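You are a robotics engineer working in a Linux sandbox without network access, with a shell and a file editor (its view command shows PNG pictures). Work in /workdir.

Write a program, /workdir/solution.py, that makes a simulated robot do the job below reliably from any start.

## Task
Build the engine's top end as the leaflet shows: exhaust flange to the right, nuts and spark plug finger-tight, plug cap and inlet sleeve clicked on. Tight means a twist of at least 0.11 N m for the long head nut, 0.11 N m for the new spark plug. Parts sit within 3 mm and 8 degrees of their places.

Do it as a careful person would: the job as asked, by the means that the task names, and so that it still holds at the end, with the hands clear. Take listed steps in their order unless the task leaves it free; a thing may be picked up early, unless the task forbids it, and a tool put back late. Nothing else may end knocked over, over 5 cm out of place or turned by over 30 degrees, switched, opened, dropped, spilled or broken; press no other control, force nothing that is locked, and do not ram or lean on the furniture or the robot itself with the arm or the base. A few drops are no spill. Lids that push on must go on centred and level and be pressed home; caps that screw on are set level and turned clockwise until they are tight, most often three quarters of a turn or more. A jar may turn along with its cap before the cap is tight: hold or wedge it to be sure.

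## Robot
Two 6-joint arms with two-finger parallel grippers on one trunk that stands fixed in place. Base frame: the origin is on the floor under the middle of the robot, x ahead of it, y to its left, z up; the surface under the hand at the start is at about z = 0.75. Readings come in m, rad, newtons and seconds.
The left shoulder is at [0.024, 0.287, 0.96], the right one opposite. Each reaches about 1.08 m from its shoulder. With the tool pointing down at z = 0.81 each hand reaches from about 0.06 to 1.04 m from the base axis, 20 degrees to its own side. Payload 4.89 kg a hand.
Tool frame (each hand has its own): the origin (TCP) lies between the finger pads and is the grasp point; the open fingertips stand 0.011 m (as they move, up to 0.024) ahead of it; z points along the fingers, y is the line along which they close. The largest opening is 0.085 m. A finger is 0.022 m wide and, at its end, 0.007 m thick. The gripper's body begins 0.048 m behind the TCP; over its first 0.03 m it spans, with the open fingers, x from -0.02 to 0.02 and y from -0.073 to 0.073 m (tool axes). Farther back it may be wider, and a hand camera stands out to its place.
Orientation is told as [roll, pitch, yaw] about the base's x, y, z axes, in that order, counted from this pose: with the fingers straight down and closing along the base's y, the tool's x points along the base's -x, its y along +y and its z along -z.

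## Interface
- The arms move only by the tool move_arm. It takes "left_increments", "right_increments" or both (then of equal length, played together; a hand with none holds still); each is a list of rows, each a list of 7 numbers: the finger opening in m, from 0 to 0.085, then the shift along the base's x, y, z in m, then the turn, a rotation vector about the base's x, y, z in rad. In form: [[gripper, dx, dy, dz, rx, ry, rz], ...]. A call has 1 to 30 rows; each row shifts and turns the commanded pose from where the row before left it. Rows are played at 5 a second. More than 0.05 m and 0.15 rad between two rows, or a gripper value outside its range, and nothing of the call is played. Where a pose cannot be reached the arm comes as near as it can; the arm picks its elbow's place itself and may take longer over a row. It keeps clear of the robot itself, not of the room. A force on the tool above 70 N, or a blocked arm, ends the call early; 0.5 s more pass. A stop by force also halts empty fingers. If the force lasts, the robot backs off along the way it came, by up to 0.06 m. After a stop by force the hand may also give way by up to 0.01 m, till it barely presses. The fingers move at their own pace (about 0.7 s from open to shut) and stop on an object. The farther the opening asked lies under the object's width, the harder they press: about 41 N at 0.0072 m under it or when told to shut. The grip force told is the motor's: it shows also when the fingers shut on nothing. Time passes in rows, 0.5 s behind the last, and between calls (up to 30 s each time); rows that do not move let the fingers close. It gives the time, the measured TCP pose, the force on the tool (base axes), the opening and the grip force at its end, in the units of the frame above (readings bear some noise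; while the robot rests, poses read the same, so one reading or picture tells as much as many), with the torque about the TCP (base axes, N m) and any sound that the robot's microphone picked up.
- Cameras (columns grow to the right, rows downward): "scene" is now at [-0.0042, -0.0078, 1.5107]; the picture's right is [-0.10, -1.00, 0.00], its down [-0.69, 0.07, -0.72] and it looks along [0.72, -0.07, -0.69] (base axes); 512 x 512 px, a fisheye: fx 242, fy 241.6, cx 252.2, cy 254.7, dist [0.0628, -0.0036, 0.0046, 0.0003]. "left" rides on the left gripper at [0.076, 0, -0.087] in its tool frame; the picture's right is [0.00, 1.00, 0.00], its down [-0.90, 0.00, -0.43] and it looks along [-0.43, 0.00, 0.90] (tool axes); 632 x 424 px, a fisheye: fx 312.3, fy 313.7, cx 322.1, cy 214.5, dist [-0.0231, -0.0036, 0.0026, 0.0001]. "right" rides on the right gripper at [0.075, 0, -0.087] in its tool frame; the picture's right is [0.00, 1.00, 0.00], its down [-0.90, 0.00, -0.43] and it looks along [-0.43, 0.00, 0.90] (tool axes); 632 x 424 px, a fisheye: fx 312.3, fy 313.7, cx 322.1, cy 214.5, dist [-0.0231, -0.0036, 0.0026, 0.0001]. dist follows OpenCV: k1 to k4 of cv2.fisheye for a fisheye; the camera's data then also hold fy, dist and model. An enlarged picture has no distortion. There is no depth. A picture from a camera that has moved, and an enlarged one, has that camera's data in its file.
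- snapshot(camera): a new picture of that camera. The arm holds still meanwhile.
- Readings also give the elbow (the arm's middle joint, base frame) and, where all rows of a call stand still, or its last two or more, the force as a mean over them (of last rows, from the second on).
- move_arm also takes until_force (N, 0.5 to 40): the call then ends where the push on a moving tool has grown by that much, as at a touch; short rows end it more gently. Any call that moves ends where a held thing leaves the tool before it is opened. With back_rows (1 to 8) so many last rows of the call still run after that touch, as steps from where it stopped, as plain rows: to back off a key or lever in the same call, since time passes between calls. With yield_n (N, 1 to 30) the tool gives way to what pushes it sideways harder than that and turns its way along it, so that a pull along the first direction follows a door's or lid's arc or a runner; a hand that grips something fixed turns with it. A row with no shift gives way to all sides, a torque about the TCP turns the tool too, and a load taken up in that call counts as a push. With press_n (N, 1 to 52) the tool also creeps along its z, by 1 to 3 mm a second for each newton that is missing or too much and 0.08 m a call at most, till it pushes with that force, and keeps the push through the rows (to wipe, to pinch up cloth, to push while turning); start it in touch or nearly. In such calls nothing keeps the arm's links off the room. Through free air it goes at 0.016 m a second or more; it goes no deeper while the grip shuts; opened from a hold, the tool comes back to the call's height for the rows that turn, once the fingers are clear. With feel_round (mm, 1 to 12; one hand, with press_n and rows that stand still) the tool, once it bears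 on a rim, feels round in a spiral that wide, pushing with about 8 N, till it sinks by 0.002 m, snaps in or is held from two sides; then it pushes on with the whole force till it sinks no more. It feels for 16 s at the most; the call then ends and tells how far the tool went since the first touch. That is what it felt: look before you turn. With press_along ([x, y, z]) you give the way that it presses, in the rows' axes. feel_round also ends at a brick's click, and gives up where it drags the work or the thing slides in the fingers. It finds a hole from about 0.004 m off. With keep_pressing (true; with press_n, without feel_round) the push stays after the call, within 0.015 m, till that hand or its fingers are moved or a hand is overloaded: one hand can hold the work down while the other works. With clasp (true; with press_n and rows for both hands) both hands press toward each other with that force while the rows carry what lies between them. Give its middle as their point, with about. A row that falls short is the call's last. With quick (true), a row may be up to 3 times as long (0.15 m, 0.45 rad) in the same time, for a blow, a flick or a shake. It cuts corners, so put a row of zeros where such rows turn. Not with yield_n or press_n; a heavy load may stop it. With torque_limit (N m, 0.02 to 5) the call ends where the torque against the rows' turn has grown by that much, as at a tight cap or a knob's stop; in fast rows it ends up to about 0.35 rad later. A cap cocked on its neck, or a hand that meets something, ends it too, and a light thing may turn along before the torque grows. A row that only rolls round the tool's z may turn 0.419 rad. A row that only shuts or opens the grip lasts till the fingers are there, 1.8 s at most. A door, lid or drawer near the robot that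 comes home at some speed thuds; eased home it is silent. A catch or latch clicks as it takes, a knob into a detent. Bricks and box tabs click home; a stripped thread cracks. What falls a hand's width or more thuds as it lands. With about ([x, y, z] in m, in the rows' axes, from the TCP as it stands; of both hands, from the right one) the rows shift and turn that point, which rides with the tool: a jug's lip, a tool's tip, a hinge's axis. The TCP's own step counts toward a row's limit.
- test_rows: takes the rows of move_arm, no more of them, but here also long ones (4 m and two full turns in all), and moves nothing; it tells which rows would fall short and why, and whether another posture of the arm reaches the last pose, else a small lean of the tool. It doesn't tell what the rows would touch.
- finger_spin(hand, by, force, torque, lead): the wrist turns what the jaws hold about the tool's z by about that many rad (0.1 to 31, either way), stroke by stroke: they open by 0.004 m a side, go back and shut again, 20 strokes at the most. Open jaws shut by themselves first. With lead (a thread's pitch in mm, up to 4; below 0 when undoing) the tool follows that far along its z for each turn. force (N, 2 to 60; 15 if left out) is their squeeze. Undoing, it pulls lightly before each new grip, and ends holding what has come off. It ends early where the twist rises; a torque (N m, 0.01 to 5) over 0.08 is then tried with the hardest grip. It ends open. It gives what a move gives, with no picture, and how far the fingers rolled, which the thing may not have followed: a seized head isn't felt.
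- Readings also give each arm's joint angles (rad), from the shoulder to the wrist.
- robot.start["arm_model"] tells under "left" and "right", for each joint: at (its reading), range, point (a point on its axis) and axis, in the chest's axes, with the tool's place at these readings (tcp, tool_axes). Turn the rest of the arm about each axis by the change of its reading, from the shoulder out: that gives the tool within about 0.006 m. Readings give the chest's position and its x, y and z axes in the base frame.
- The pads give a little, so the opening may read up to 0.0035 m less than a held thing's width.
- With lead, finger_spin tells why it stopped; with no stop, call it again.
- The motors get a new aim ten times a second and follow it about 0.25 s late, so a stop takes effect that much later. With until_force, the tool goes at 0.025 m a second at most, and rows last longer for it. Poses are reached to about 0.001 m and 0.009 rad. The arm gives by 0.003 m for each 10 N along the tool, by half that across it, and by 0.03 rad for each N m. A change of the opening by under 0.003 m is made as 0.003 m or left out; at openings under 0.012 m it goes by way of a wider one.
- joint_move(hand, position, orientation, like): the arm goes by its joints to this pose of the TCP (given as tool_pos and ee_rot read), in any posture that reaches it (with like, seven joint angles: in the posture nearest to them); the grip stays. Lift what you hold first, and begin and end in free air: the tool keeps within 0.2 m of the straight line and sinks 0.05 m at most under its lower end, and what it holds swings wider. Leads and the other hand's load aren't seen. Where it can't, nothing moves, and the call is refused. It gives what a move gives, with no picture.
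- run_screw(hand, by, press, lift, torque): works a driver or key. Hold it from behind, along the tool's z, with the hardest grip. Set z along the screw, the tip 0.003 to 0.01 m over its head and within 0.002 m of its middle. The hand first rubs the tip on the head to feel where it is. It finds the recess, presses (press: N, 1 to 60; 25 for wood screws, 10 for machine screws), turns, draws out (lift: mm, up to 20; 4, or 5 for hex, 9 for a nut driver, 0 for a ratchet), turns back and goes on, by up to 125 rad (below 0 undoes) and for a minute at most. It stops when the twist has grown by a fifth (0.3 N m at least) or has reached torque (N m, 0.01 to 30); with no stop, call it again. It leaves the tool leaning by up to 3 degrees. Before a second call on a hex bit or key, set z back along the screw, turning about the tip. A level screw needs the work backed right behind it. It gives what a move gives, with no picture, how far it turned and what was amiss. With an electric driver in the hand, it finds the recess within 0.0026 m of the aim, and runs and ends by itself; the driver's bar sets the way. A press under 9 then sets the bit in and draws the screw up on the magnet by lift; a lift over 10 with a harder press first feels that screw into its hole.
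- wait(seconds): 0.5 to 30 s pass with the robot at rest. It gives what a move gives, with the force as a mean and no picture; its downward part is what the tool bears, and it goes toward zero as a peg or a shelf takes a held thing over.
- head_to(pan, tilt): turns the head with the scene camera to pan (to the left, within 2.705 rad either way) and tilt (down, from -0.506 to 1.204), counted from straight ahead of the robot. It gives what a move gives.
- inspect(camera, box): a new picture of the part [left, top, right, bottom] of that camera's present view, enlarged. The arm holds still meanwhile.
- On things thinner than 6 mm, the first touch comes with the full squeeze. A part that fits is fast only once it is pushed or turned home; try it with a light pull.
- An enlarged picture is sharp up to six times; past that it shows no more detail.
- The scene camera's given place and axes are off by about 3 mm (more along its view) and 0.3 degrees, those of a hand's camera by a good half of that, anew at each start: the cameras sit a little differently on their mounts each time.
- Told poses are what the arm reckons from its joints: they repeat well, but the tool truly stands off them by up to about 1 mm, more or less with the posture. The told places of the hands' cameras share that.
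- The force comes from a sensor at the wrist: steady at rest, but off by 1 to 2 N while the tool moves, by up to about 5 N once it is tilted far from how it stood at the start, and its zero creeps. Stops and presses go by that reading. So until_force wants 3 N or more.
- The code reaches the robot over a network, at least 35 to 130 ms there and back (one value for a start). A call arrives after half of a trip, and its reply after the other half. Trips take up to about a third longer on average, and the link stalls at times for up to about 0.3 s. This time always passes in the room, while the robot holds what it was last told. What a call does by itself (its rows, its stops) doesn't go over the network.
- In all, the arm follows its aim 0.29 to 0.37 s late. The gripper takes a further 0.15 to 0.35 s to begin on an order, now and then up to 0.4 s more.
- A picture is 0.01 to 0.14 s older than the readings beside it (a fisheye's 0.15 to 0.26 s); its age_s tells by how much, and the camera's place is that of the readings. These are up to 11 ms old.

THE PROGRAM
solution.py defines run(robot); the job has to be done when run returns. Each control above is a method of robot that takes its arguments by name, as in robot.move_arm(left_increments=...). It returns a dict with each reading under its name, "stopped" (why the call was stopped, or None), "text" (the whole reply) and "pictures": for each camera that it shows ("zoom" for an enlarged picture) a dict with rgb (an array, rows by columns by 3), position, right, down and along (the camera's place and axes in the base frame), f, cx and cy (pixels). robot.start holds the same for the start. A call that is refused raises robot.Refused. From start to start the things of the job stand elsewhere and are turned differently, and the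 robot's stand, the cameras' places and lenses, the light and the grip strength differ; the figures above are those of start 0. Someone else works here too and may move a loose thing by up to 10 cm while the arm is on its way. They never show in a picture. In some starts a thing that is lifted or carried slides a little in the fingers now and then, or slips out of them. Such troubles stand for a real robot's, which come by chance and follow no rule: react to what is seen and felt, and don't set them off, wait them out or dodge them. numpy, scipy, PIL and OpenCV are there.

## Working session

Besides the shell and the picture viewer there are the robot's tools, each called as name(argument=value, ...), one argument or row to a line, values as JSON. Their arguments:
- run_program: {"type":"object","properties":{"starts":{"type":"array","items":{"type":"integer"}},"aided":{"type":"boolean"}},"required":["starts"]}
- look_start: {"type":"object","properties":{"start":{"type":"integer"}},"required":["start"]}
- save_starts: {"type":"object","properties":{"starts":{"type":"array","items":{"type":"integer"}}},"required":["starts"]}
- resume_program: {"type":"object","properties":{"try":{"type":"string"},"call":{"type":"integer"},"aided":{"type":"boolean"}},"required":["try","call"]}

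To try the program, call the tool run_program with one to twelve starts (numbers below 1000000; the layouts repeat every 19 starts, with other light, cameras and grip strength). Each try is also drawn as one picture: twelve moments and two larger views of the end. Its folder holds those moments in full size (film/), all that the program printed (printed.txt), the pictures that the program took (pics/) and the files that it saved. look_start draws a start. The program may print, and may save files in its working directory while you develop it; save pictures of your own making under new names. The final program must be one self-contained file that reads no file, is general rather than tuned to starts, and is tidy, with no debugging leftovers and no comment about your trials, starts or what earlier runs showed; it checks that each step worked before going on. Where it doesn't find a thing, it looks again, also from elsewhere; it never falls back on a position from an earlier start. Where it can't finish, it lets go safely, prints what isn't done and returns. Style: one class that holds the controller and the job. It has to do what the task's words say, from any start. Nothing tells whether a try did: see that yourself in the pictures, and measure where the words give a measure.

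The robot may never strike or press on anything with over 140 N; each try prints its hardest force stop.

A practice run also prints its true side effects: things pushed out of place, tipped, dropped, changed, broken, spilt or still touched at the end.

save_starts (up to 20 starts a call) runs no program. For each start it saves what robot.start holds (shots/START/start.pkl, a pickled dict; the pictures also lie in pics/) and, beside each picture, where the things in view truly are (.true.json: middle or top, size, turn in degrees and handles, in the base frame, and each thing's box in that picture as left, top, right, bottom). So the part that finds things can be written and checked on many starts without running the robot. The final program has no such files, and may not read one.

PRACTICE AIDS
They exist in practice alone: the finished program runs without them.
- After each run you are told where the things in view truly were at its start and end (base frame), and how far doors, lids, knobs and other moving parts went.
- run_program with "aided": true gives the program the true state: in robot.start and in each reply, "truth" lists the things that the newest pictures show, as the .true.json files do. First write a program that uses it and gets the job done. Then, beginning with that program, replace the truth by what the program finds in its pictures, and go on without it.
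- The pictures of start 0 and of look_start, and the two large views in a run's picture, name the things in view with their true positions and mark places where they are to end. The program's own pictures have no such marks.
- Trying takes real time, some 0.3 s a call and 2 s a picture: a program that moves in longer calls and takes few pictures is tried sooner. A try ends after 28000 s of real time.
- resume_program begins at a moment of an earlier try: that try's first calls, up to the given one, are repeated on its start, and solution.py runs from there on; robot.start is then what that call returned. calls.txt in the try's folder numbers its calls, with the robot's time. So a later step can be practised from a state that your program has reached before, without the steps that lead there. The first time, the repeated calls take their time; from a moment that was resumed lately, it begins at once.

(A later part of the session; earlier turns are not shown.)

```bash
cd /workdir; cat build.sh; wc -l src/*; cat src/0_head.py; cat src/d_control.py
```

```text
#!/bin/bash
# build.sh            -> final solution.py
# build.sh dev/x.py   -> solution.py = sources + dev harness + xbase + x.py
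cd /workdir
cat src/*.py > /tmp/core.py
if [ -n "$1" ]; then cat /tmp/core.py dev/harness.py dev/xbase.py "$1" > solution.py; else cp /tmp/core.py solution.py; fi
python3 -m py_compile solution.py && wc -l solution.py
    48 src/0_head.py
   238 src/a_geo.py
    85 src/b_space.py
   381 src/c1_kinds.py
   190 src/c2_find.py
   309 src/d_control.py
    86 src/e1_station.py
    74 src/e2_survey.py
   114 src/f_plan.py
   197 src/g_handle.py
   292 src/h_fit.py
  2014 total
"""Builds the top end of the engine with two arms, guided by the cameras and by touch.

Every part has an edge model. A part is found by matching its model in a plan view, measured by
fitting the model to close pictures, measured again in the fingers, put in its place under a force
guard, and looked at once more before the next step. Lengths are metres; MM marks millimetres.
"""
import itertools
import re
from types import SimpleNamespace

import cv2
import numpy as np
from scipy.spatial.transform import Rotation

MM = 0.001
UP = np.array([0.0, 0.0, 1.0])
HANDS = ("left", "right")
BENCH_HEIGHT = 0.75
WIDE_OPEN = 0.085
ROLL_LIMIT = 2.95
FAINT_EDGE = 0.02
EDGE_NOISE = 0.5 * MM
FAIR_FIT = 0.3
SEATED_FIT = 0.42
GOOD_FIT = 0.55
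QUARTERS = [(1, 1), (-1, 1), (-1, -1), (1, -1)]
PICK_PLAY = 9 * MM
RELEASE_PLAY = 5 * MM
HOVER = 22 * MM
BERTH = 0.02
WIDE_BERTH = 0.05
LACK_COSTS = (800, 2200)
EDGE_MARGIN = 0.12
THREAD_PITCH = 1.25
FINGER_TIGHT = 0.2
TIGHT_ENOUGH = 0.15
PRESSING = 22.0
ATTEMPTS = 10


class Setback(Exception):
    """A step went wrong in a way that another attempt may put right."""


class Unfinished(Exception):
    """The job cannot go on."""




class TopEndBuilder:
    """Drives the two arms and does the job."""

    def __init__(self, robot):
        self.robot = robot
        self.reading = robot.start
        self.arms = {hand: self.read_arm(hand) for hand in HANDS}
        self.engine = self.sheet = None
        self.fixtures = []
        self.loose = []
        self.fitted = []
        self.mishaps = []
        self.last_seen = None
        self.delivered = self.snapped = False

    # ------------------------------------------------------------ readings and arm geometry

    def read_arm(self, hand):
        model = self.reading["arm_model"][hand]
        point, across = np.array(model["point"]), np.array(model["axis"][1])
        wrist = point[5] + np.array(model["axis"][5]) * ((point[6] - point[5]) @ model["axis"][5])
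        picture = self.reading["pictures"][hand]
        view = make_view(picture)
        return SimpleNamespace(
            base=point[0] + self.reading["chest position"], side=(point[0] - point[5]) @ across,
            upper=np.linalg.norm(np.cross(point[3] - point[0], across)),
            fore=np.linalg.norm(np.cross(point[4] - point[3], across)),
            knuckle=np.linalg.norm(wrist - point[5]), length=np.linalg.norm(wrist - model["tcp"]),
            aim=self.tool(hand), opening=WIDE_OPEN, span=0.0, held=None, engine=None, bearings=None,
            lens=view, mount=inverse(self.tool(hand)) @ view.pose, correction=frame())

    def tool(self, hand):
        axes = Rotation.from_euler("xyz", self.reading[hand + "_ee_rot"]).as_matrix() @ np.diag([-1.0, 1.0, -1.0])
        return frame(self.reading[hand + "_tool_pos"], axes)

    def gap(self, hand):
        return self.reading[hand + "_finger_gap"]

    def force(self, hand):
        return np.array(self.reading[hand + "_force"])

    def is_squeezing(self, hand):
        return self.reading[hand + "_finger_force"] > 0.8

    def wrist_axes(self, hand, position, along):
        """The wrist's middle, the elbow's axis and the axis about which the tool swings."""
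        arm = self.arms[hand]
        wrist = position - arm.length * along
        out = wrist[:2] - arm.base[:2]
        bearing = np.arctan2(out[1], out[0]) + np.arcsin(np.clip(arm.side / np.linalg.norm(out), -1, 1))
        across = heading(bearing + np.pi / 2)
        return wrist, across, unit(np.cross(along, across))

    def roll(self, hand, pose):
        """The turn of the last joint at a tool pose."""
        _, _, hinge = self.wrist_axes(hand, pose[:3, 3], pose[:3, 2])
        return float(np.arctan2(-pose[:3, 1] @ hinge, -pose[:3, 0] @ hinge))

    def rolled(self, hand, position, along, roll):
        """The tool pose with this place, direction and turn of the last joint."""
        _, _, hinge = self.wrist_axes(hand, position, along)
        x = turn(-along * roll) @ -hinge
        return frame(position, np.column_stack([x, np.cross(along, x), along]))

    def spare_reach(self, hand, pose):
        """How much farther the arm could stretch at a tool pose."""
        arm = self.arms[hand]
        wrist, across, hinge = self.wrist_axes(hand, pose[:3, 3], pose[:3, 2])
        return arm.upper + arm.fore - np.linalg.norm(wrist - arm.knuckle * hinge + arm.side * across - arm.base)

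    def pulled_in(self, hand, pose, spare=0.015):
        """The pose, shifted towards the arm's base as far as it takes to reach it."""
        inward = unit((self.arms[hand].base - pose[:3, 3]) * [1, 1, 0])
        for _ in range(60):
            if self.spare_reach(hand, pose) >= spare:
                break
            pose = shifted(pose, 5 * MM * inward)
        return pose

    def arm_balls(self, hand, pose):
        """Wrist and forearm as balls in the base frame; None where the pose is out of reach."""
        arm = self.arms[hand]
        wrist, across, hinge = self.wrist_axes(hand, pose[:3, 3], pose[:3, 2])
        knuckle = wrist - arm.knuckle * hinge
        end = knuckle + arm.side * across
        span = np.linalg.norm(end - arm.base)
        awkward = pose[2, 2] > -0.25 or abs(pose[:3, 2] @ across) > 0.9 or pose[:3, 2] @ np.cross(across, UP) < -0.62
        if awkward or not 0.2 < span < arm.upper + arm.fore - 0.003 or abs(self.roll(hand, pose)) > ROLL_LIMIT:
            return None
        reach = (end - arm.base) / span
        foot = (span ** 2 + arm.upper ** 2 - arm.fore ** 2) / (2 * span)
        elbow = arm.base + foot * reach + np.sqrt(arm.upper ** 2 - foot ** 2) * np.cross(reach, across)
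        return np.array([[*wrist, 0.058], [*knuckle, 0.07], [*(knuckle + end) / 2, 0.06],
                         *[[*(end + share * (elbow - end)), 0.075] for share in (0, 0.15, 0.3, 0.5, 0.75, 1)]])

    def rooms(self, hand, pose, boxes, opening=None):
        """How far the arm, and how far the hand with its load, keep from the boxes; -1 if out of reach."""
        arm, limbs = self.arms[hand], self.arm_balls(hand, pose)
        if limbs is None:
            return np.full(2, -1.0)
        balls = hand_balls(arm.opening if opening is None else opening)
        if arm.held is not None and opening is None:
            balls = np.vstack([balls, load_balls(arm.held)])
        gaps = clearances(np.vstack([limbs, np.column_stack([carry(pose, balls[:, :3]), balls[:, 3]])]), boxes)
        return np.array([gaps[:len(limbs)].min(), gaps[len(limbs):].min()])

    def room(self, hand, pose, boxes, opening=None):
        """The same for both together. With an opening given, the hand is taken to be empty."""
        return self.rooms(hand, pose, boxes, opening).min()

    # ------------------------------------------------------------ moving

    def play(self, hand, poses, **options):
        """Play tool poses as rows. Gives the reason if the arm was stopped early."""
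        arm = self.arms[hand]
        for first in range(0, len(poses), 30):
            chain = [arm.aim, *poses[first:first + 30]]
            rows = [[arm.opening, *(b[:3, 3] - a[:3, 3]).tolist(), *turn_between(a[:3, :3], b[:3, :3]).tolist()]
                    for a, b in zip(chain, chain[1:])]
            self.reading = self.robot.move_arm(**{hand + "_increments": rows}, **options)
            arm.aim = chain[-1]
            self.snapped |= bool(re.search("heard:.*(snap|click)", self.reading["text"]))
            if self.reading["stopped"] or "press_n" in options:
                arm.aim = self.tool(hand)
            if self.reading["stopped"]:
                return self.reading["stopped"]
        return None

    def path(self, hand, start, goal, pace=0.04):
        """Poses along a straight line, eased at both ends, with the last joint inside its range."""
        tip = swing(start[:3, 2], goal[:3, 2])
        first, last = self.roll(hand, start), self.roll(hand, goal)
        shift = goal[:3, 3] - start[:3, 3]
        count = int(max(1, 1.5 * np.linalg.norm(shift) / pace, 1.5 * (np.linalg.norm(tip) + abs(last - first)) / 0.14))
        while True:
            shares = np.linspace(0, 1, count + 2)[1:]
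            poses = [self.rolled(hand, start[:3, 3] + s * shift, turn(s * tip) @ start[:3, 2], first + s * (last - first))
                     for s in shares ** 2 * (3 - 2 * shares)]
            if all(np.linalg.norm(turn_between(a[:3, :3], b[:3, :3])) < 0.148 for a, b in zip([start, *poses], poses)):
                return poses
            count += 1 + count // 8

    def glide(self, hand, *goals, pace=0.04):
        """Go through the goals in straight lines and come to rest."""
        arm = self.arms[hand]
        poses = [arm.aim]
        for goal in goals:
            poses += self.path(hand, poses[-1], goal, pace)
        for _ in range(3):
            stopped = self.play(hand, poses[1:] + [poses[-1]])
            if stopped is None:
                return self.arrive(hand)
            if "left the tool" not in stopped or (arm.held is not None and not self.is_holding(hand)):
                break
            poses = [arm.aim, *poses[np.argmin([np.linalg.norm(pose - arm.aim) for pose in poses]):]]
        raise Setback(f"the {hand} arm {stopped}")

    def arrive(self, hand):
        """After a free move: give way if the hand bears on something, else take up what it has fallen short."""
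        arm, push = self.arms[hand], self.force(hand)
        if np.linalg.norm(push) > PRESSING:
            self.play(hand, [shifted(arm.aim, (0.5 * MM * push + 5 * MM * unit(push)) * k / 4) for k in (1, 2, 3, 4, 4)])
            arm.aim = self.tool(hand)
            raise Setback(f"the {hand} hand has come up against something")
        if np.linalg.norm((self.tool(hand) - arm.aim)[:3, 3]) > 1.5 * MM and np.linalg.norm(push) < 3:
            arm.aim = frame(self.tool(hand)[:3, 3], arm.aim[:3, :3])

    def ways(self, hand, goal):
        """Lists of stops that lead to a goal, by rising cost: for height, and for taking a load near the bench's edge."""
        arm = self.arms[hand]
        start, found = arm.aim, []

        def lack(pose):
            return max(EDGE_MARGIN - self.inside_edge((pose @ arm.held.grip)[:3, 3]), 0) if arm.held else 0

        for rise, spare, detour, inward in itertools.product(np.arange(0, 0.33, 0.025), (0.015, 0.09), (None, 0.0, 0.08), {0, lack(start)}):
            height = min(start[2, 3], goal[2, 3]) + rise
            raised = [self.pulled_in(hand, shifted(pose, [by, 0, height - pose[2, 3]]), spare) if height > pose[2, 3] + 0.003 else pose
                      for pose, by in ((start, inward), (goal, 0))]
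            if detour is not None:
                raised.insert(1, self.pulled_in(hand, frame((raised[0] + raised[1])[:3, 3] / 2 - [detour, 0, 0], start[:3, :3]), spare))
            stops = [pose for pose, before in zip([*raised, goal], [start, *raised]) if pose is not before]
            found.append((rise + 25 * max(map(lack, stops[:-1]), default=0) ** 2, stops))
        return sorted(found, key=lambda way: way[0])

    def route(self, hand, goal, berth):
        """The stops of the cheapest way to a goal that gives things a berth, or the most of it. None if none is clear."""
        start, boxes = self.arms[hand].aim, self.obstacles()
        places = np.array([start[:3, 3], goal[:3, 3]])
        ends = np.array([self.rooms(hand, pose, boxes) for pose in (start, goal)])
        if ends[1].min() < -1.5 * MM:
            return None

        def lack(pose):
            if np.allclose(pose, start, atol=0.008):
                return np.zeros(2)
            wanted = (np.maximum(ends, -0.01) + 0.3 * np.linalg.norm(pose[:3, 3] - places, axis=1)[:, None]).min(0)
            rooms = self.rooms(hand, pose, boxes)
            return np.where(rooms > np.minimum(ends.min(0) - 2 * MM, 0), np.minimum(wanted, [BERTH, berth]) - 2 * MM - rooms, np.inf)

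        best = np.inf, None
        for cost, stops in itertools.takewhile(lambda way: way[0] < best[0], self.ways(hand, goal)):
            worst = np.zeros(2)
            for pose in (pose for a, b in zip([start, *stops], stops) for pose in self.path(hand, a, b, 0.02)):
                if cost + worst ** 2 @ LACK_COSTS >= best[0]:
                    break
                worst = np.maximum(worst, lack(pose))
            if cost + worst ** 2 @ LACK_COSTS < best[0]:
                best = cost + worst ** 2 @ LACK_COSTS, stops
        return best[1]

    def travel(self, hand, goal, berth=BERTH):
        stops = self.route(hand, goal, berth)
        if stops is None:
            raise Setback(f"no clear way for the {hand} hand")
        self.glide(hand, *stops, pace=0.045 if self.arms[hand].held is None else 0.03)

    def settle(self, hand, goal):
        """Reach a pose closely. The arm ignores very small steps, so each correction comes from above."""
        arm = self.arms[hand]
        self.glide(hand, goal, pace=0.015)
        for _ in range(3):
            miss = goal[:3, 3] - self.tool(hand)[:3, 3]
            twist = turn_between(self.tool(hand)[:3, :3], goal[:3, :3])
            if np.linalg.norm(miss[:2]) < 0.3 * MM and abs(miss[2]) < 0.6 * MM and np.linalg.norm(twist) < 0.005:
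                return
            arm.aim = frame(goal[:3, 3] - 0.8 * miss, turn(-0.8 * twist) @ goal[:3, :3])
            self.play(hand, [shifted(goal, 3 * MM * UP), goal, goal])

    def feel(self, hand, by, force, step=2 * MM):
        """Shift the tool until the push on it grows by force. Tells whether it was stopped."""
        start, count = self.arms[hand].aim, int(np.ceil(np.linalg.norm(by) / step))
        return self.play(hand, [shifted(start, np.asarray(by) * k / count) for k in range(1, count + 1)], until_force=force) is not None

    def set_jaws(self, hand, opening):
        arm = self.arms[hand]
        arm.opening = float(np.clip(opening, 0, WIDE_OPEN))
        for _ in range(3):
            if self.play(hand, [arm.aim] * 3) is None:
                break

    def parking(self, hand):
        return downward([0.42, 0.8 * self.arms[hand].base[1], BENCH_HEIGHT + 0.33], np.pi)

    def is_parked(self, hand):
        return np.allclose(self.arms[hand].aim, self.parking(hand), atol=0.01)

    def park(self, hand):
        if not self.is_parked(hand):
            self.travel(hand, self.parking(hand))

    def take_over(self, hand):
        """Clear the bench for one hand by parking the other."""
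        self.park(HANDS[1 - HANDS.index(hand)])

    # ------------------------------------------------------------ taking pictures

    def camera(self, hand, pose):
        """The hand's camera as it would be at a tool pose."""
        arm = self.arms[hand]
        return SimpleNamespace(**{**vars(arm.lens), "pose": pose @ arm.mount @ arm.correction})

    def look(self, hand, point, radius):
        """An enlarged picture of the surroundings of a point, from where the hand stands."""
        arm, tool = self.arms[hand], self.tool(hand)
        lens = self.camera(hand, tool)
        middle = project(lens, point)
        half = max(lens.focal[0] * np.arctan(radius / np.linalg.norm(point - lens.pose[:3, 3])), 45)
        size = np.array(lens.image.shape[1::-1])
        low = np.clip(middle - half, 0, size - 60)
        high = np.clip(middle + half, low + 60, size)
        view = make_view(self.robot.inspect(camera=hand, box=[int(v) for v in (*low, *high)])["pictures"]["zoom"])
        told = frame(view.pose[:3, 3], (tool @ arm.mount)[:3, :3])
        view.lens, view.tool = told @ arm.correction, told @ inverse(arm.mount)
        view.pose = view.lens @ inverse(told) @ view.pose
        view.fingers = finger_boxes(view.tool, self.gap(hand))
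        return view

    def viewpoint(self, hand, point, distance, slant=0.15, side=None):
        """A tool pose from which the camera sees a point freely, about slant off the vertical.

        side is the wished heading from the point to the camera.
        """
        arm, boxes = self.arms[hand], self.obstacles()
        tall = [b for b in boxes if box_distances(point[None], [b])[0, 0] > 0.02]
        wish = yaw_of(arm.aim) if side is None else side
        options = itertools.product(wish + np.radians([0, 30, -30, 60, -60, 90, -90, 135, -135, 180]),
                                    slant + np.array([0, 0.2, 0.4]), (0, -0.25, 0.25, 0.5), (1, 1.3))
        costs = lambda o: abs(o[0] - wish) * (0.15 if side is None else 0.6) + 2 * (o[1] - slant) + abs(o[2]) + o[3]
        for yaw, off, lean, farther in sorted(options, key=costs):
            if not -0.02 < off - lean < 0.56:
                continue
            eye = point + distance * farther * (np.cos(off) * UP + np.sin(off) * heading(yaw))
            pose = downward((0, 0, 0), yaw, lean)
            pose = shifted(pose, eye - (pose @ arm.mount)[:3, 3])
            sight = point + np.outer(np.linspace(0.05, 1, 20), eye - point)
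            if self.room(hand, pose, boxes) > 0.015 and box_distances(sight, tall).min() > 0.008:
                return pose
        return None

    def look_from_above(self, hand, point, radius, distance, slant=0.15, side=None):
        pose = self.viewpoint(hand, point, distance, slant, side)
        if pose is None:
            return None
        self.take_over(hand)
        self.travel(hand, pose)
        return self.look(hand, point, radius)
```

```bash
cd /workdir; cat src/g_handle.py
```

```text
    # ------------------------------------------------------------ picking up and setting down

    def look_at(self, hand, sort, pose):
        return self.look(hand, middle_of(sort, pose), max(1.25 * sort.radius, 0.025))

    def measure(self, sort, pose, views, slack):
        """Where a part rests, from close pictures, and how well that suits them."""
        if is_lying(pose):
            sway = 0.07 * (sort is PLUG)
            return fit_part(sort, pose, views, [0.4 * MM, slack, slack, 2 * slack / sort.height, sway, sway], pose[:3, :3])
        twist = 0.04 * bool(sort.period)
        level = fit_part(sort, pose, views, [slack, slack, 0.5 * MM, 0, 0, twist])
        if (sort is WASHER or is_large(sort)) and (level[1] < GOOD_FIT or pose[2, 2] < 0.99):
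            tilted = fit_part(sort, level[0], views, [slack, slack, 2.5 * MM, 0.1, 0.1, twist])
            if tilted[1] > level[1] + 0.15 * (pose[2, 2] >= 0.99):
                return tilted
        return level

    def make_out(self, sort, pose, view):
        """Like measure, for a part that has only been sighted: it may lie another way round, or lean."""
        fits = [self.measure(sort, way, [view], 1.2 * MM) for way in mistakable(sort, pose)]
        best = max(fits, key=lambda fit: fit[1])
        for way in leanings(sort, pose, view.pose[:3, 3]) if is_large(sort) and best[1] < GOOD_FIT else []:
            fit = fit_part(sort, way, [view], [2.5 * MM, 2.5 * MM, 3 * MM, 0.07, 0.07, 0.05])
            if fit[1] > max(best[1] + 0.05, GOOD_FIT):
                best = fit
            if best[1] > GOOD_FIT + 0.12:
                break
        return best

    def revisit(self, hand, part, side=None):
        """Look again at a part and its neighbours. Gives the part as it is now, or None if it is not there."""
        sort, middle = part.kind, middle_of(part.kind, part.pose)
        self.arms[hand].opening = WIDE_OPEN
        view = self.look_from_above(hand, middle, 0.16, 0.27 + sort.height / 2, 0.15, side)
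        if view is None:
            return part
        self.take_stock(view, middle, 0.12, [sort], 0.75)
        again = [other for other in self.parts_of(sort) if np.linalg.norm(middle_of(sort, other.pose) - middle) < 0.012]
        part = again[0] if again else part
        part.views = [self.look_at(hand, sort, part.pose)]
        pose, quality = self.make_out(sort, part.pose, part.views[0])
        self.loose = [other for other in self.loose if other is not part]
        if quality < (GOOD_FIT + 0.1 if not again else SEATED_FIT if part.score < 1 else 0):
            return None
        self.loose.append(part)
        part.pose, margin = right_way_round(sort, pose if quality >= FAIR_FIT else part.pose, part.views[0])
        if margin < 0.2:
            raise Setback(f"it is unclear which way round the {sort.name} lies")
        return part

    def lenience(self):
        """A factor that eases the checks on a pick as the attempts at one step add up."""
        return max(len(self.mishaps) / 2, 1)

    def pick(self, move):
        hand, grip, sort, pose = move.hand, move.grip, move.part.kind, move.start
        arm = self.arms[hand]
        self.take_over(hand)
        arm.opening = move.opening
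        self.travel(hand, self.hover_over(pose @ grip.tool, sort, pose))
        view = self.look_at(hand, sort, pose)
        if sort is PLUG:
            pose, _ = self.measure(sort, pose, [*move.part.views, view], 1.5 * MM)
        pose, quality = self.measure(sort, pose, [view], 1.2 * MM)
        if quality < max(SEATED_FIT / self.lenience(), FAIR_FIT):
            raise Setback(f"the {sort.name} is not as it was seen")
        grasp = shifted(pose @ grip.tool, self.headroom(pose @ grip.tool, grip.width) * UP)
        flat = sort.height < 5 * MM and lowest_tip(grasp) > pose[2, 3] - MM
        self.glide(hand, self.hover_over(grasp, sort, pose, 3 * MM), pace=0.015)
        touched = self.feel(hand, (grasp - arm.aim)[:3, 3] - 4 * MM * flat * UP, 6, (1.5 if flat else 4) * MM)
        if touched and (self.tool(hand) - grasp)[2, 3] > 2 * MM:
            raise Setback(f"a finger came down on something beside the {sort.name}")
        if touched and not flat:
            self.glide(hand, shifted(arm.aim, 0.9 * MM * UP))
        else:
            self.play(hand, [arm.aim] * 2)
        self.take_hold(hand, sort, pose, grip)
        self.loose = [part for part in self.loose if part is not move.part]
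        self.glide(hand, shifted(arm.aim, 0.028 * UP), pace=0.012)
        self.check_grip(hand)

    def take_hold(self, hand, sort, pose, grip):
        self.arms[hand].span = grip.width
        self.set_jaws(hand, grip.width - sort.squeeze)
        if not self.is_squeezing(hand) or abs(self.gap(hand) - grip.width) > min(sort.misfit * self.lenience(), 8 * MM):
            raise Setback(f"the fingers did not close squarely on the {sort.name}")
        self.arms[hand].held = SimpleNamespace(kind=sort, home=pose, width=self.gap(hand), grip=inverse(self.tool(hand)) @ pose)

    def hover_over(self, grasp, sort, pose, margin=0.012):
        """The grasp pose, raised until the fingertips clear the part's top by a margin."""
        top = max(middle[2] + abs(axes[2]) @ half for middle, axes, half, _ in solids(sort, pose))
        way = pose[:3, 2] / pose[2, 2] if is_large(sort) else UP
        return shifted(grasp, (top + margin - lowest_tip(grasp)) * way)

    def is_holding(self, hand):
        arm = self.arms[hand]
        return arm.held is not None and self.is_squeezing(hand) and self.gap(hand) > arm.held.width - 2.6 * MM

    def check_grip(self, hand, strict=True):
        """Measure how the held part sits in the fingers, allowing for more slip only if less does not explain it.

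        A sleeve that is squashed out of round cannot be measured. Unless strict, a part that cannot be made out passes too.
        """
        held = self.arms[hand].held
        if not self.is_holding(hand):
            raise Setback(f"the {held.kind.name} has left the fingers")
        if held.kind is SLEEVE and self.gap(hand) < self.arms[hand].span - 2 * MM:
            return
        view = self.look_at(hand, held.kind, self.tool(hand) @ held.grip)
        spread = np.array([0.6, 0.7, 0.6, 30, 30, 10] if is_large(held.kind) else [0.6, 0.4, 0.6, 4, 20, 4]) * MM
        fits = []
        for looser in (1, 3, 8):
            slip = np.power(looser, [1, 0.5, 1, 0.5, 1, 1]) * spread
            pose, quality = fit_part(held.kind, view.tool @ held.grip, [view], slip, view.tool[:3, :3])
            doubt = min(0.1 * mere_depth(held.kind, view.tool @ held.grip, pose, view.pose[:3, 3]) / MM, 0.25) if fits else 0
            fits.append((quality - 0.06 * len(fits) - doubt, pose))
            if quality > GOOD_FIT:
                break
        quality, pose = max(fits, key=lambda fit: fit[0])
        if quality >= FAIR_FIT:
            held.grip = inverse(view.tool) @ pose
        elif strict:
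            raise Setback(f"the {held.kind.name} cannot be made out in the fingers")

    def holding_at(self, hand, pose, rise=0.0):
        """The tool pose that holds the part rise above a pose."""
        return shifted(pose, rise * UP) @ inverse(self.arms[hand].held.grip)

    def height_over(self, hand, pose):
        """How high the held part is above a pose."""
        return (self.tool(hand) @ self.arms[hand].held.grip - pose)[2, 3]

    def release(self, hand, play=RELEASE_PLAY):
        arm = self.arms[hand]
        self.set_jaws(hand, max(self.gap(hand), arm.span - 2 * MM) + play)
        arm.held, arm.span = None, 0.0

    def withdraw(self, hand, also=(), berth=9 * MM):
        """Raise the hand until it is clear of all that stands on the bench, and of the boxes given."""
        arm, boxes = self.arms[hand], [b for b in [*self.obstacles(), *also] if b[2][2] < 0.5]
        for rise in np.arange(0, 0.16, 0.004):
            pose = self.pulled_in(hand, shifted(arm.aim, rise * UP), 0.003)
            if self.room(hand, pose, boxes) > berth:
                break
        self.glide(hand, pose, pace=0.015)

    def set_down(self, hand, pose, blind=False):
        """Set the held part down in a pose and let go. Blind, it is not looked at and felt down from higher up."""
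        arm = self.arms[hand]
        sort, margin = arm.held.kind, 0.022 if blind else 5 * MM
        self.travel(hand, self.holding_at(hand, pose, 0.028), WIDE_BERTH if blind else BERTH)
        if not blind:
            self.check_grip(hand)
        self.glide(hand, self.holding_at(hand, pose, margin), pace=0.012)
        if self.feel(hand, -(margin + 8 * MM) * UP, 3, 1 * MM):
            self.glide(hand, shifted(arm.aim, 0.8 * MM * UP))
        elif not blind:
            raise Setback(f"the {sort.name} met no support")
        self.release(hand)
        self.loose.append(sighting(sort, pose, pose[:3, 3] + UP))
        self.glide(hand, self.hover_over(arm.aim, sort, pose), pace=0.015)

    def choose(self, seat):
        """The next move towards a seat. While there is none, look again, each time with more effort."""
        sort = seat.kind
        for effort in range(5):
            move = self.next_move(self.parts_of(sort), seat) or (effort > 1 and self.clearing_move(self.parts_of(sort)))
            if move:
                return move
            for part in self.parts_of(sort):
                self.revisit(self.hands_for(part.pose[:3, 3])[0], part, np.pi + effort)
            if effort < 4:
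                self.survey([sort], self.last_seen, effort)
        raise Unfinished(f"no {sort.name} can be {'taken' if self.parts_of(sort) else 'found'}")

    def fetch(self, seat):
        """Find a part for a seat, stand it up or shift it as needed, and take it. Gives the last move."""
        for _ in range(10):
            move = self.choose(seat)
            self.last_seen = move.part.pose[:3, 3]
            self.mishaps.append(move)
            part = self.revisit(move.hand, move.part, yaw_of(move.start @ move.grip.tool))
            self.mishaps.pop()
            move = part and (self.next_move([part], seat) if part.kind is seat.kind else self.staging_move(part, seat_for(part.kind)))
            if move is None:
                continue
            self.mishaps.append(move)
            if move.fits and is_large(seat.kind):
                self.take_bearings(move, seat)
            self.pick(move)
            if move.fits:
                return move
            self.set_down(move.hand, move.goal)
            self.mishaps.pop()
        raise Setback(f"the {seat.kind.name} has not come to stand ready")
```

```bash
cd /workdir; cat src/h_fit.py
```

```text
    # ------------------------------------------------------------ fitting

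    def built_up(self, but=None):
        """The fitted parts that are tall enough to hide something, as boxes."""
        return [b for part in self.fitted if part.kind is not but and part.kind.height > 0.01 for b in solids(part.kind, part.pose)]

    def engine_in(self, view, hand, guide, screens=()):
        """The engine's frame, shifted to where a picture shows the guide: the engine or a part on it."""
        engine = self.arms[hand].engine
        start = engine if guide is ENGINE else engine @ inverse(self.engine) @ next(part.pose for part in self.fitted if part.kind is guide)
        pose, quality = fit_part(guide, start, [view], [0.7 * MM, 0.7 * MM, 0.2 * MM, 0, 0, 0.001 if guide is ENGINE else 0.02],
                                 screens=[*screens, *self.built_up(but=guide)])
        return shifted(engine, (pose - start)[:3, 3] * [1, 1, 0]) if quality >= FAIR_FIT else engine

    def take_bearings(self, move, seat):
        """Measure the engine from where the hand will come with a part that is large enough to hide it."""
        hand, arm = move.hand, self.arms[move.hand]
        self.take_over(hand)
        arm.opening = WIDE_OPEN
        self.travel(hand, self.pulled_in(hand, shifted(move.goal @ move.grip.tool, (seat.entry - seat.let_go + HOVER + 0.01) * UP), 0.004))
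        arm.bearings = self.engine_in(self.look(hand, carry(arm.engine @ seat.pose, [0, 0, seat.entry]), 0.06), hand, seat.guide)

    def line_up(self, hand, seat, goal):
        """Hold the part just over the way into its seat. Gives the seat as this hand finds it."""
        arm, sort = self.arms[hand], seat.kind
        hover = self.pulled_in(hand, self.holding_at(hand, arm.engine @ goal, seat.entry + HOVER), 0.004)
        self.travel(hand, hover)
        if not is_large(sort):
            view = self.look(hand, carry(arm.engine @ goal, [0, 0, seat.entry]), 0.045)
            arm.bearings = self.engine_in(view, hand, seat.guide, solids(sort, view.tool @ arm.held.grip))
        pose = arm.bearings @ goal
        self.check_grip(hand)
        ready = self.holding_at(hand, pose, seat.entry + 2.5 * MM)
        askew = angle_between(ready[:3, 2], hover[:3, 2]) > 0.35 or (seat.finish == "screw" and angle_between(ready[:3, 2], -UP) > 0.17)
        if askew or -1 < self.room(hand, ready, self.obstacles(), arm.opening) < -1.5 * MM:
            raise Setback(f"the {sort.name} sits askew in the fingers")
        self.settle(hand, ready)
        return pose

    def lower(self, hand, seat, pose):
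        """Take the held part down into its seat, feeling round wherever it catches. Tells whether it went."""
        arm, height, slack = self.arms[hand], seat.free, (3 if is_large(seat.kind) else 1.5) * MM
        for _ in range(4):
            before = self.height_over(hand, pose)
            self.feel(hand, (height - before - seat.beyond) * UP, 5, 3 * MM if before - height > 0.012 else 1.5 * MM)
            if self.height_over(hand, pose) < height + slack:
                return True
            self.play(hand, [arm.aim] * 3, press_n=8, feel_round=3, press_along=[0, 0, -1])
            if self.height_over(hand, pose) < height + slack:
                return True
            if self.height_over(hand, pose) > before - 4 * MM:
                return False
        return False

    def insert(self, hand, seat, goal):
        """Bring the held part into its seat as far as it goes freely. Gives the seat as this hand finds it."""
        height = seat.free
        for _ in range(3):
            pose = self.line_up(hand, seat, goal)
            if self.lower(hand, seat, pose):
                if seat.let_go and self.height_over(hand, pose) < height - 1.5 * MM:
                    self.feel(hand, (height - self.height_over(hand, pose)) * UP, 4)
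                self.check_grip(hand, strict=False)
                aside = np.linalg.norm((self.tool(hand) @ self.arms[hand].held.grip - pose)[:2, 3])
                if self.height_over(hand, pose) < height + 3 * MM and aside < 4.5 * MM:
                    return pose
            self.glide(hand, shifted(self.arms[hand].aim, (seat.entry + 6 * MM - self.height_over(hand, pose)) * UP), pace=0.012)
            self.check_grip(hand)
        raise Setback(f"the {seat.kind.name} does not go in")

    def screw_down(self, hand, seat, pose, grip):
        """Spin the part in the fingers until it is finger-tight. Tells whether it is."""
        arm, sort = self.arms[hand], seat.kind
        for _ in range(7):
            self.reading = self.robot.finger_spin(hand=hand, by=31, lead=THREAD_PITCH, torque=FINGER_TIGHT)
            arm.aim, arm.opening, arm.held = self.tool(hand), self.gap(hand), None
            if self.reading["stopped"]:
                twists = re.findall(r"([0-9.]+) N m", self.reading["stopped"])
                return "rose to the torque" in self.reading["stopped"] or any(float(twist) >= TIGHT_ENOUGH for twist in twists)
            expected = upright((arm.aim @ inverse(grip.tool))[:3, 3], yaw_of(arm.aim @ inverse(grip.tool)))
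            seen, quality = fit_part(sort, expected, [self.look_at(hand, sort, expected)], [0.5 * MM, 0.5 * MM, 2.5 * MM, 0, 0, 0.3])
            sunk = min((expected - seen)[2, 3], (expected - pose)[2, 3])
            if quality >= FAIR_FIT and sunk > MM:
                self.glide(hand, shifted(arm.aim, -sunk * UP))
        return False

    def finish(self, hand, seat, pose, grip):
        """Screw the part down if its step asks for that, let go and draw back. Tells whether it is fast."""
        self.delivered = True
        if seat.finish == "screw":
            fast = self.screw_down(hand, seat, pose, grip)
        else:
            fast = seat.finish == "set"
            self.release(hand, 0.02 if seat.kind is FOOT_GASKET else RELEASE_PLAY)
        self.withdraw(hand, solids(seat.kind, shifted(pose, (seat.entry if seat.finish != "set" else 0) * UP)))
        return fast

    def fit_in_seat(self, hand, seat, view):
        """The pose, in the engine's frame, of a part in or over its seat that suits a picture best, and how well."""
        sort = seat.kind
        engine = self.engine_in(view, hand, seat.guide, solids(sort, self.engine @ seat.pose))
        screens = [] if sort.height > 0.02 or seat.pose[2, 3] > 0.1 else solids(ENGINE, engine)[6:]
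        play = 1.2 * MM if is_large(sort) else 0.6 * MM
        fits = []
        for rise in [0, *np.arange(4 * MM, seat.entry + 4 * MM, 6 * MM)]:
            spread = [play, play, 2.2 * MM if rise else 0.7 * MM, 0.02, 0.02, 0.3 * (seat.finish == "screw") + 0.01]
            pose, quality = fit_part(sort, shifted(engine @ seat.pose, rise * UP), [view], spread, screens=screens)
            turned, margin = right_way_round(sort, pose, view)
            pose = turned if margin > 0.15 else pose
            if sort.hue:
                quality *= min(hue_share(sort, pose, engine, view) / 0.8, 1)
            fits.append((inverse(engine) @ pose, quality - 0.1 * (rise > 0) - 0.1 * (rise > max(seat.let_go, 0.014))))
            if quality > GOOD_FIT + 0.1:
                break
        return max(fits, key=lambda fit: fit[1])

    def find_in_seat(self, hand, seat):
        """Look at a seat, from further sides if in doubt. Gives the pose of the part in or over it, or None."""
        sort, place, fits = seat.kind, seat.pose[:3, 3], []
        outward = np.arctan2(place[1], place[0]) if place[:2].any() else np.pi
        self.arms[hand].opening = WIDE_OPEN
        for side in (0, 0.8, -0.8):
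            self.fitted.append(SimpleNamespace(kind=sort, pose=shifted(self.engine @ seat.pose, 0.012 * UP)))
            try:
                view = self.look_from_above(hand, carry(self.engine @ seat.pose, [0, 0, sort.height]), 0.075, 0.21, 0.45, outward + side)
            finally:
                self.fitted.pop()
            fits += [] if view is None else [self.fit_in_seat(hand, seat, view)]
            if fits and fits[-1][1] > GOOD_FIT:
                break
        pose, quality = max(fits, key=lambda fit: fit[1], default=(None, 0))
        return pose if quality > SEATED_FIT else None

    def touch(self, seat, place, rise, near):
        """Bring the fingertips down on a part that is at most rise above a place. Gives the hand that did."""
        boxes = self.obstacles()
        ways = [(self.station_cost(hand, pose @ poke.tool, poke.width, rise, boxes) + poke.cost
                 + 30 * np.linalg.norm((pose @ poke.tool - near)[:2, 3]), hand, poke, pose @ poke.tool)
                for hand in HANDS for pose in likenesses(seat.kind, self.engine @ place) for poke in seat.kind.pokes]
        cost, hand, poke, tool = min(ways, key=lambda way: way[0])
        if cost == np.inf:
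            raise Setback(f"the {seat.kind.name} cannot be pressed down")
        self.take_over(hand)
        self.arms[hand].opening = poke.width
        self.travel(hand, shifted(self.arms[hand].engine @ inverse(self.engine) @ tool, (rise + 0.012) * UP))
        self.feel(hand, -(rise + 0.017) * UP, 4, 2.5 * MM)
        return hand

    def press_down(self, seat, near):
        """Press one side of a gasket that hangs on the studs down. Gives the place pressed."""
        hand = self.touch(seat, seat.pose, seat.let_go, near)
        pressed = self.tool(hand)
        self.withdraw(hand)
        return pressed

    def click_on(self, seat, found):
        """Press a part harder and harder until it is heard to snap home. Tells whether it was."""
        hand = self.touch(seat, seat.pose, (found - seat.pose)[2, 3] + 3 * MM, self.engine @ seat.pose)
        arm = self.arms[hand]
        for force in (15, 28, 40, 52):
            self.play(hand, [arm.aim] * 5, press_n=force, press_along=[0, 0, -1])
            if self.snapped:
                break
        self.play(hand, [arm.aim] * 3, press_n=1, press_along=[0, 0, -1])
        self.withdraw(hand, solids(seat.kind, self.engine @ found))
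        return self.snapped

    def rework(self, seat, found):
        """Take hold again of a part that is not home yet and finish it. Tells whether it is then fast."""
        part = sighting(seat.kind, self.engine @ found, None)
        move = self.fitting_move(part, seat)
        if move is None:
            raise Setback(f"the {seat.kind.name} cannot be taken hold of again")
        hand, arm = move.hand, self.arms[move.hand]
        pose = arm.engine @ inverse(self.engine) @ move.start
        self.take_over(hand)
        arm.opening = move.opening
        self.travel(hand, self.hover_over(pose @ move.grip.tool, seat.kind, pose))
        if self.feel(hand, (pose @ move.grip.tool - arm.aim)[:3, 3], 6, 4 * MM):
            raise Setback(f"a finger came down on something beside the {seat.kind.name}")
        self.take_hold(hand, seat.kind, pose, move.grip)
        home = shifted(pose, (seat.pose - found)[2, 3] * UP)
        if seat.finish == "set":
            self.lower(hand, seat, home)
        return self.finish(hand, seat, home, move.grip)

    # ------------------------------------------------------------ the job

    def put_back(self, hand):
        """Take the held part back to where it came from or, failing that, lower it where it is."""
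        arm = self.arms[hand]
        for _ in range(2):
            try:
                self.withdraw(hand, berth=BERTH)
                self.check_grip(hand, strict=False)
                return self.set_down(hand, arm.held.home, blind=True)
            except Setback as trouble:
                print(f"While putting it back: {trouble}.")
                if not self.is_holding(hand):
                    return None
        return self.feel(hand, (self.engine - arm.aim)[2, 3] * UP, 4, 4 * MM)

    def recover(self, seat):
        """After a setback: put back what is still held, get both hands empty and clear, and look for what has fallen."""
        fallen = []
        for hand in HANDS:
            arm = self.arms[hand]
            if self.is_parked(hand):
                continue
            self.play(hand, [arm.aim] * 2)
            if self.is_holding(hand) and not self.delivered:
                self.put_back(hand)
            if arm.held is not None and not self.is_holding(hand):
                self.last_seen = (self.tool(hand) @ arm.held.grip)[:3, 3]
                self.delivered |= np.linalg.norm((self.last_seen - (self.engine @ seat.pose)[:3, 3])[:2]) < 5 * MM
                fallen.append(arm.held.kind)
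            self.release(hand)
            self.withdraw(hand)
        if fallen and not self.delivered:
            self.survey(fallen, self.last_seen, 1)

    def install(self, seat):
        """Carry out one step of the leaflet and see that it worked."""
        self.mishaps, self.delivered = [], False
        hand, fast, side, presses, upset = HANDS[0], False, self.engine, 0, False
        for _ in range(ATTEMPTS):
            try:
                if upset:
                    self.recover(seat)
                    upset = False
                if not self.delivered:
                    move = self.fetch(seat)
                    hand, side = move.hand, move.goal @ move.grip.tool
                    fast, presses, self.snapped = False, 0, False
                    goal = shifted(inverse(self.engine) @ move.goal, -seat.let_go * UP)
                    fast = self.finish(hand, seat, self.insert(hand, seat, goal), move.grip)
                found = self.find_in_seat(hand, seat)
                if found is not None and is_home(seat, found) and (fast or seat.finish == "set" or presses > 1):
                    self.fitted.append(SimpleNamespace(kind=seat.kind, pose=self.engine @ upright(seat.pose[:3, 3], yaw_of(found))))
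                    return
                if seat.kind is FOOT_GASKET:
                    side = self.engine @ upright((0, 0, 0), np.pi / 2) @ inverse(self.engine) @ self.press_down(seat, side)
                elif found is not None and seat.finish == "click":
                    fast, presses = self.click_on(seat, found), presses + 1
                elif found is not None:
                    fast = self.rework(seat, found)
                else:
                    self.delivered, self.last_seen = False, self.engine[:3, 3]
                    raise Setback(f"the {seat.kind.name} is not in its place")
            except (Setback, self.robot.Refused) as trouble:
                print(f"Trying again: {trouble}.")
                upset = True
        raise Unfinished(f"the {seat.kind.name} could not be fitted")

    def prepare(self):
        self.find_station()
        for hand in HANDS:
            if not any(self.calibrate(hand) > GOOD_FIT for _ in range(3)):
                raise Unfinished(f"the {hand} camera cannot make out the engine")
            self.move_map(self.arms[hand].engine)
        self.last_seen = carry(self.engine, [-0.08, -0.46, 0])
        for effort in range(2):
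            self.survey(KINDS, self.last_seen, effort)

    def stand_down(self):
        """End with both hands empty and clear of the work."""
        for attempt in range(3):
            try:
                if attempt or any(arm.held is not None for arm in self.arms.values()):
                    self.recover(LEAFLET[min(len(self.fitted), len(LEAFLET) - 1)])
                for hand in HANDS:
                    self.park(hand)
                return
            except (Setback, self.robot.Refused) as trouble:
                print(f"While drawing back: {trouble}.")

    def build(self):
        try:
            self.prepare()
            for seat in LEAFLET:
                self.install(seat)
        except (Setback, Unfinished, self.robot.Refused) as trouble:
            print(f"Stopped: {trouble}.")
        if self.engine is not None:
            self.stand_down()
        left = [seat.kind.name for seat in LEAFLET[len(self.fitted):]]
        print("Not done: " + ", ".join(left) + "." if left else "The top end is built.")


def run(robot):
    TopEndBuilder(robot).build()
```

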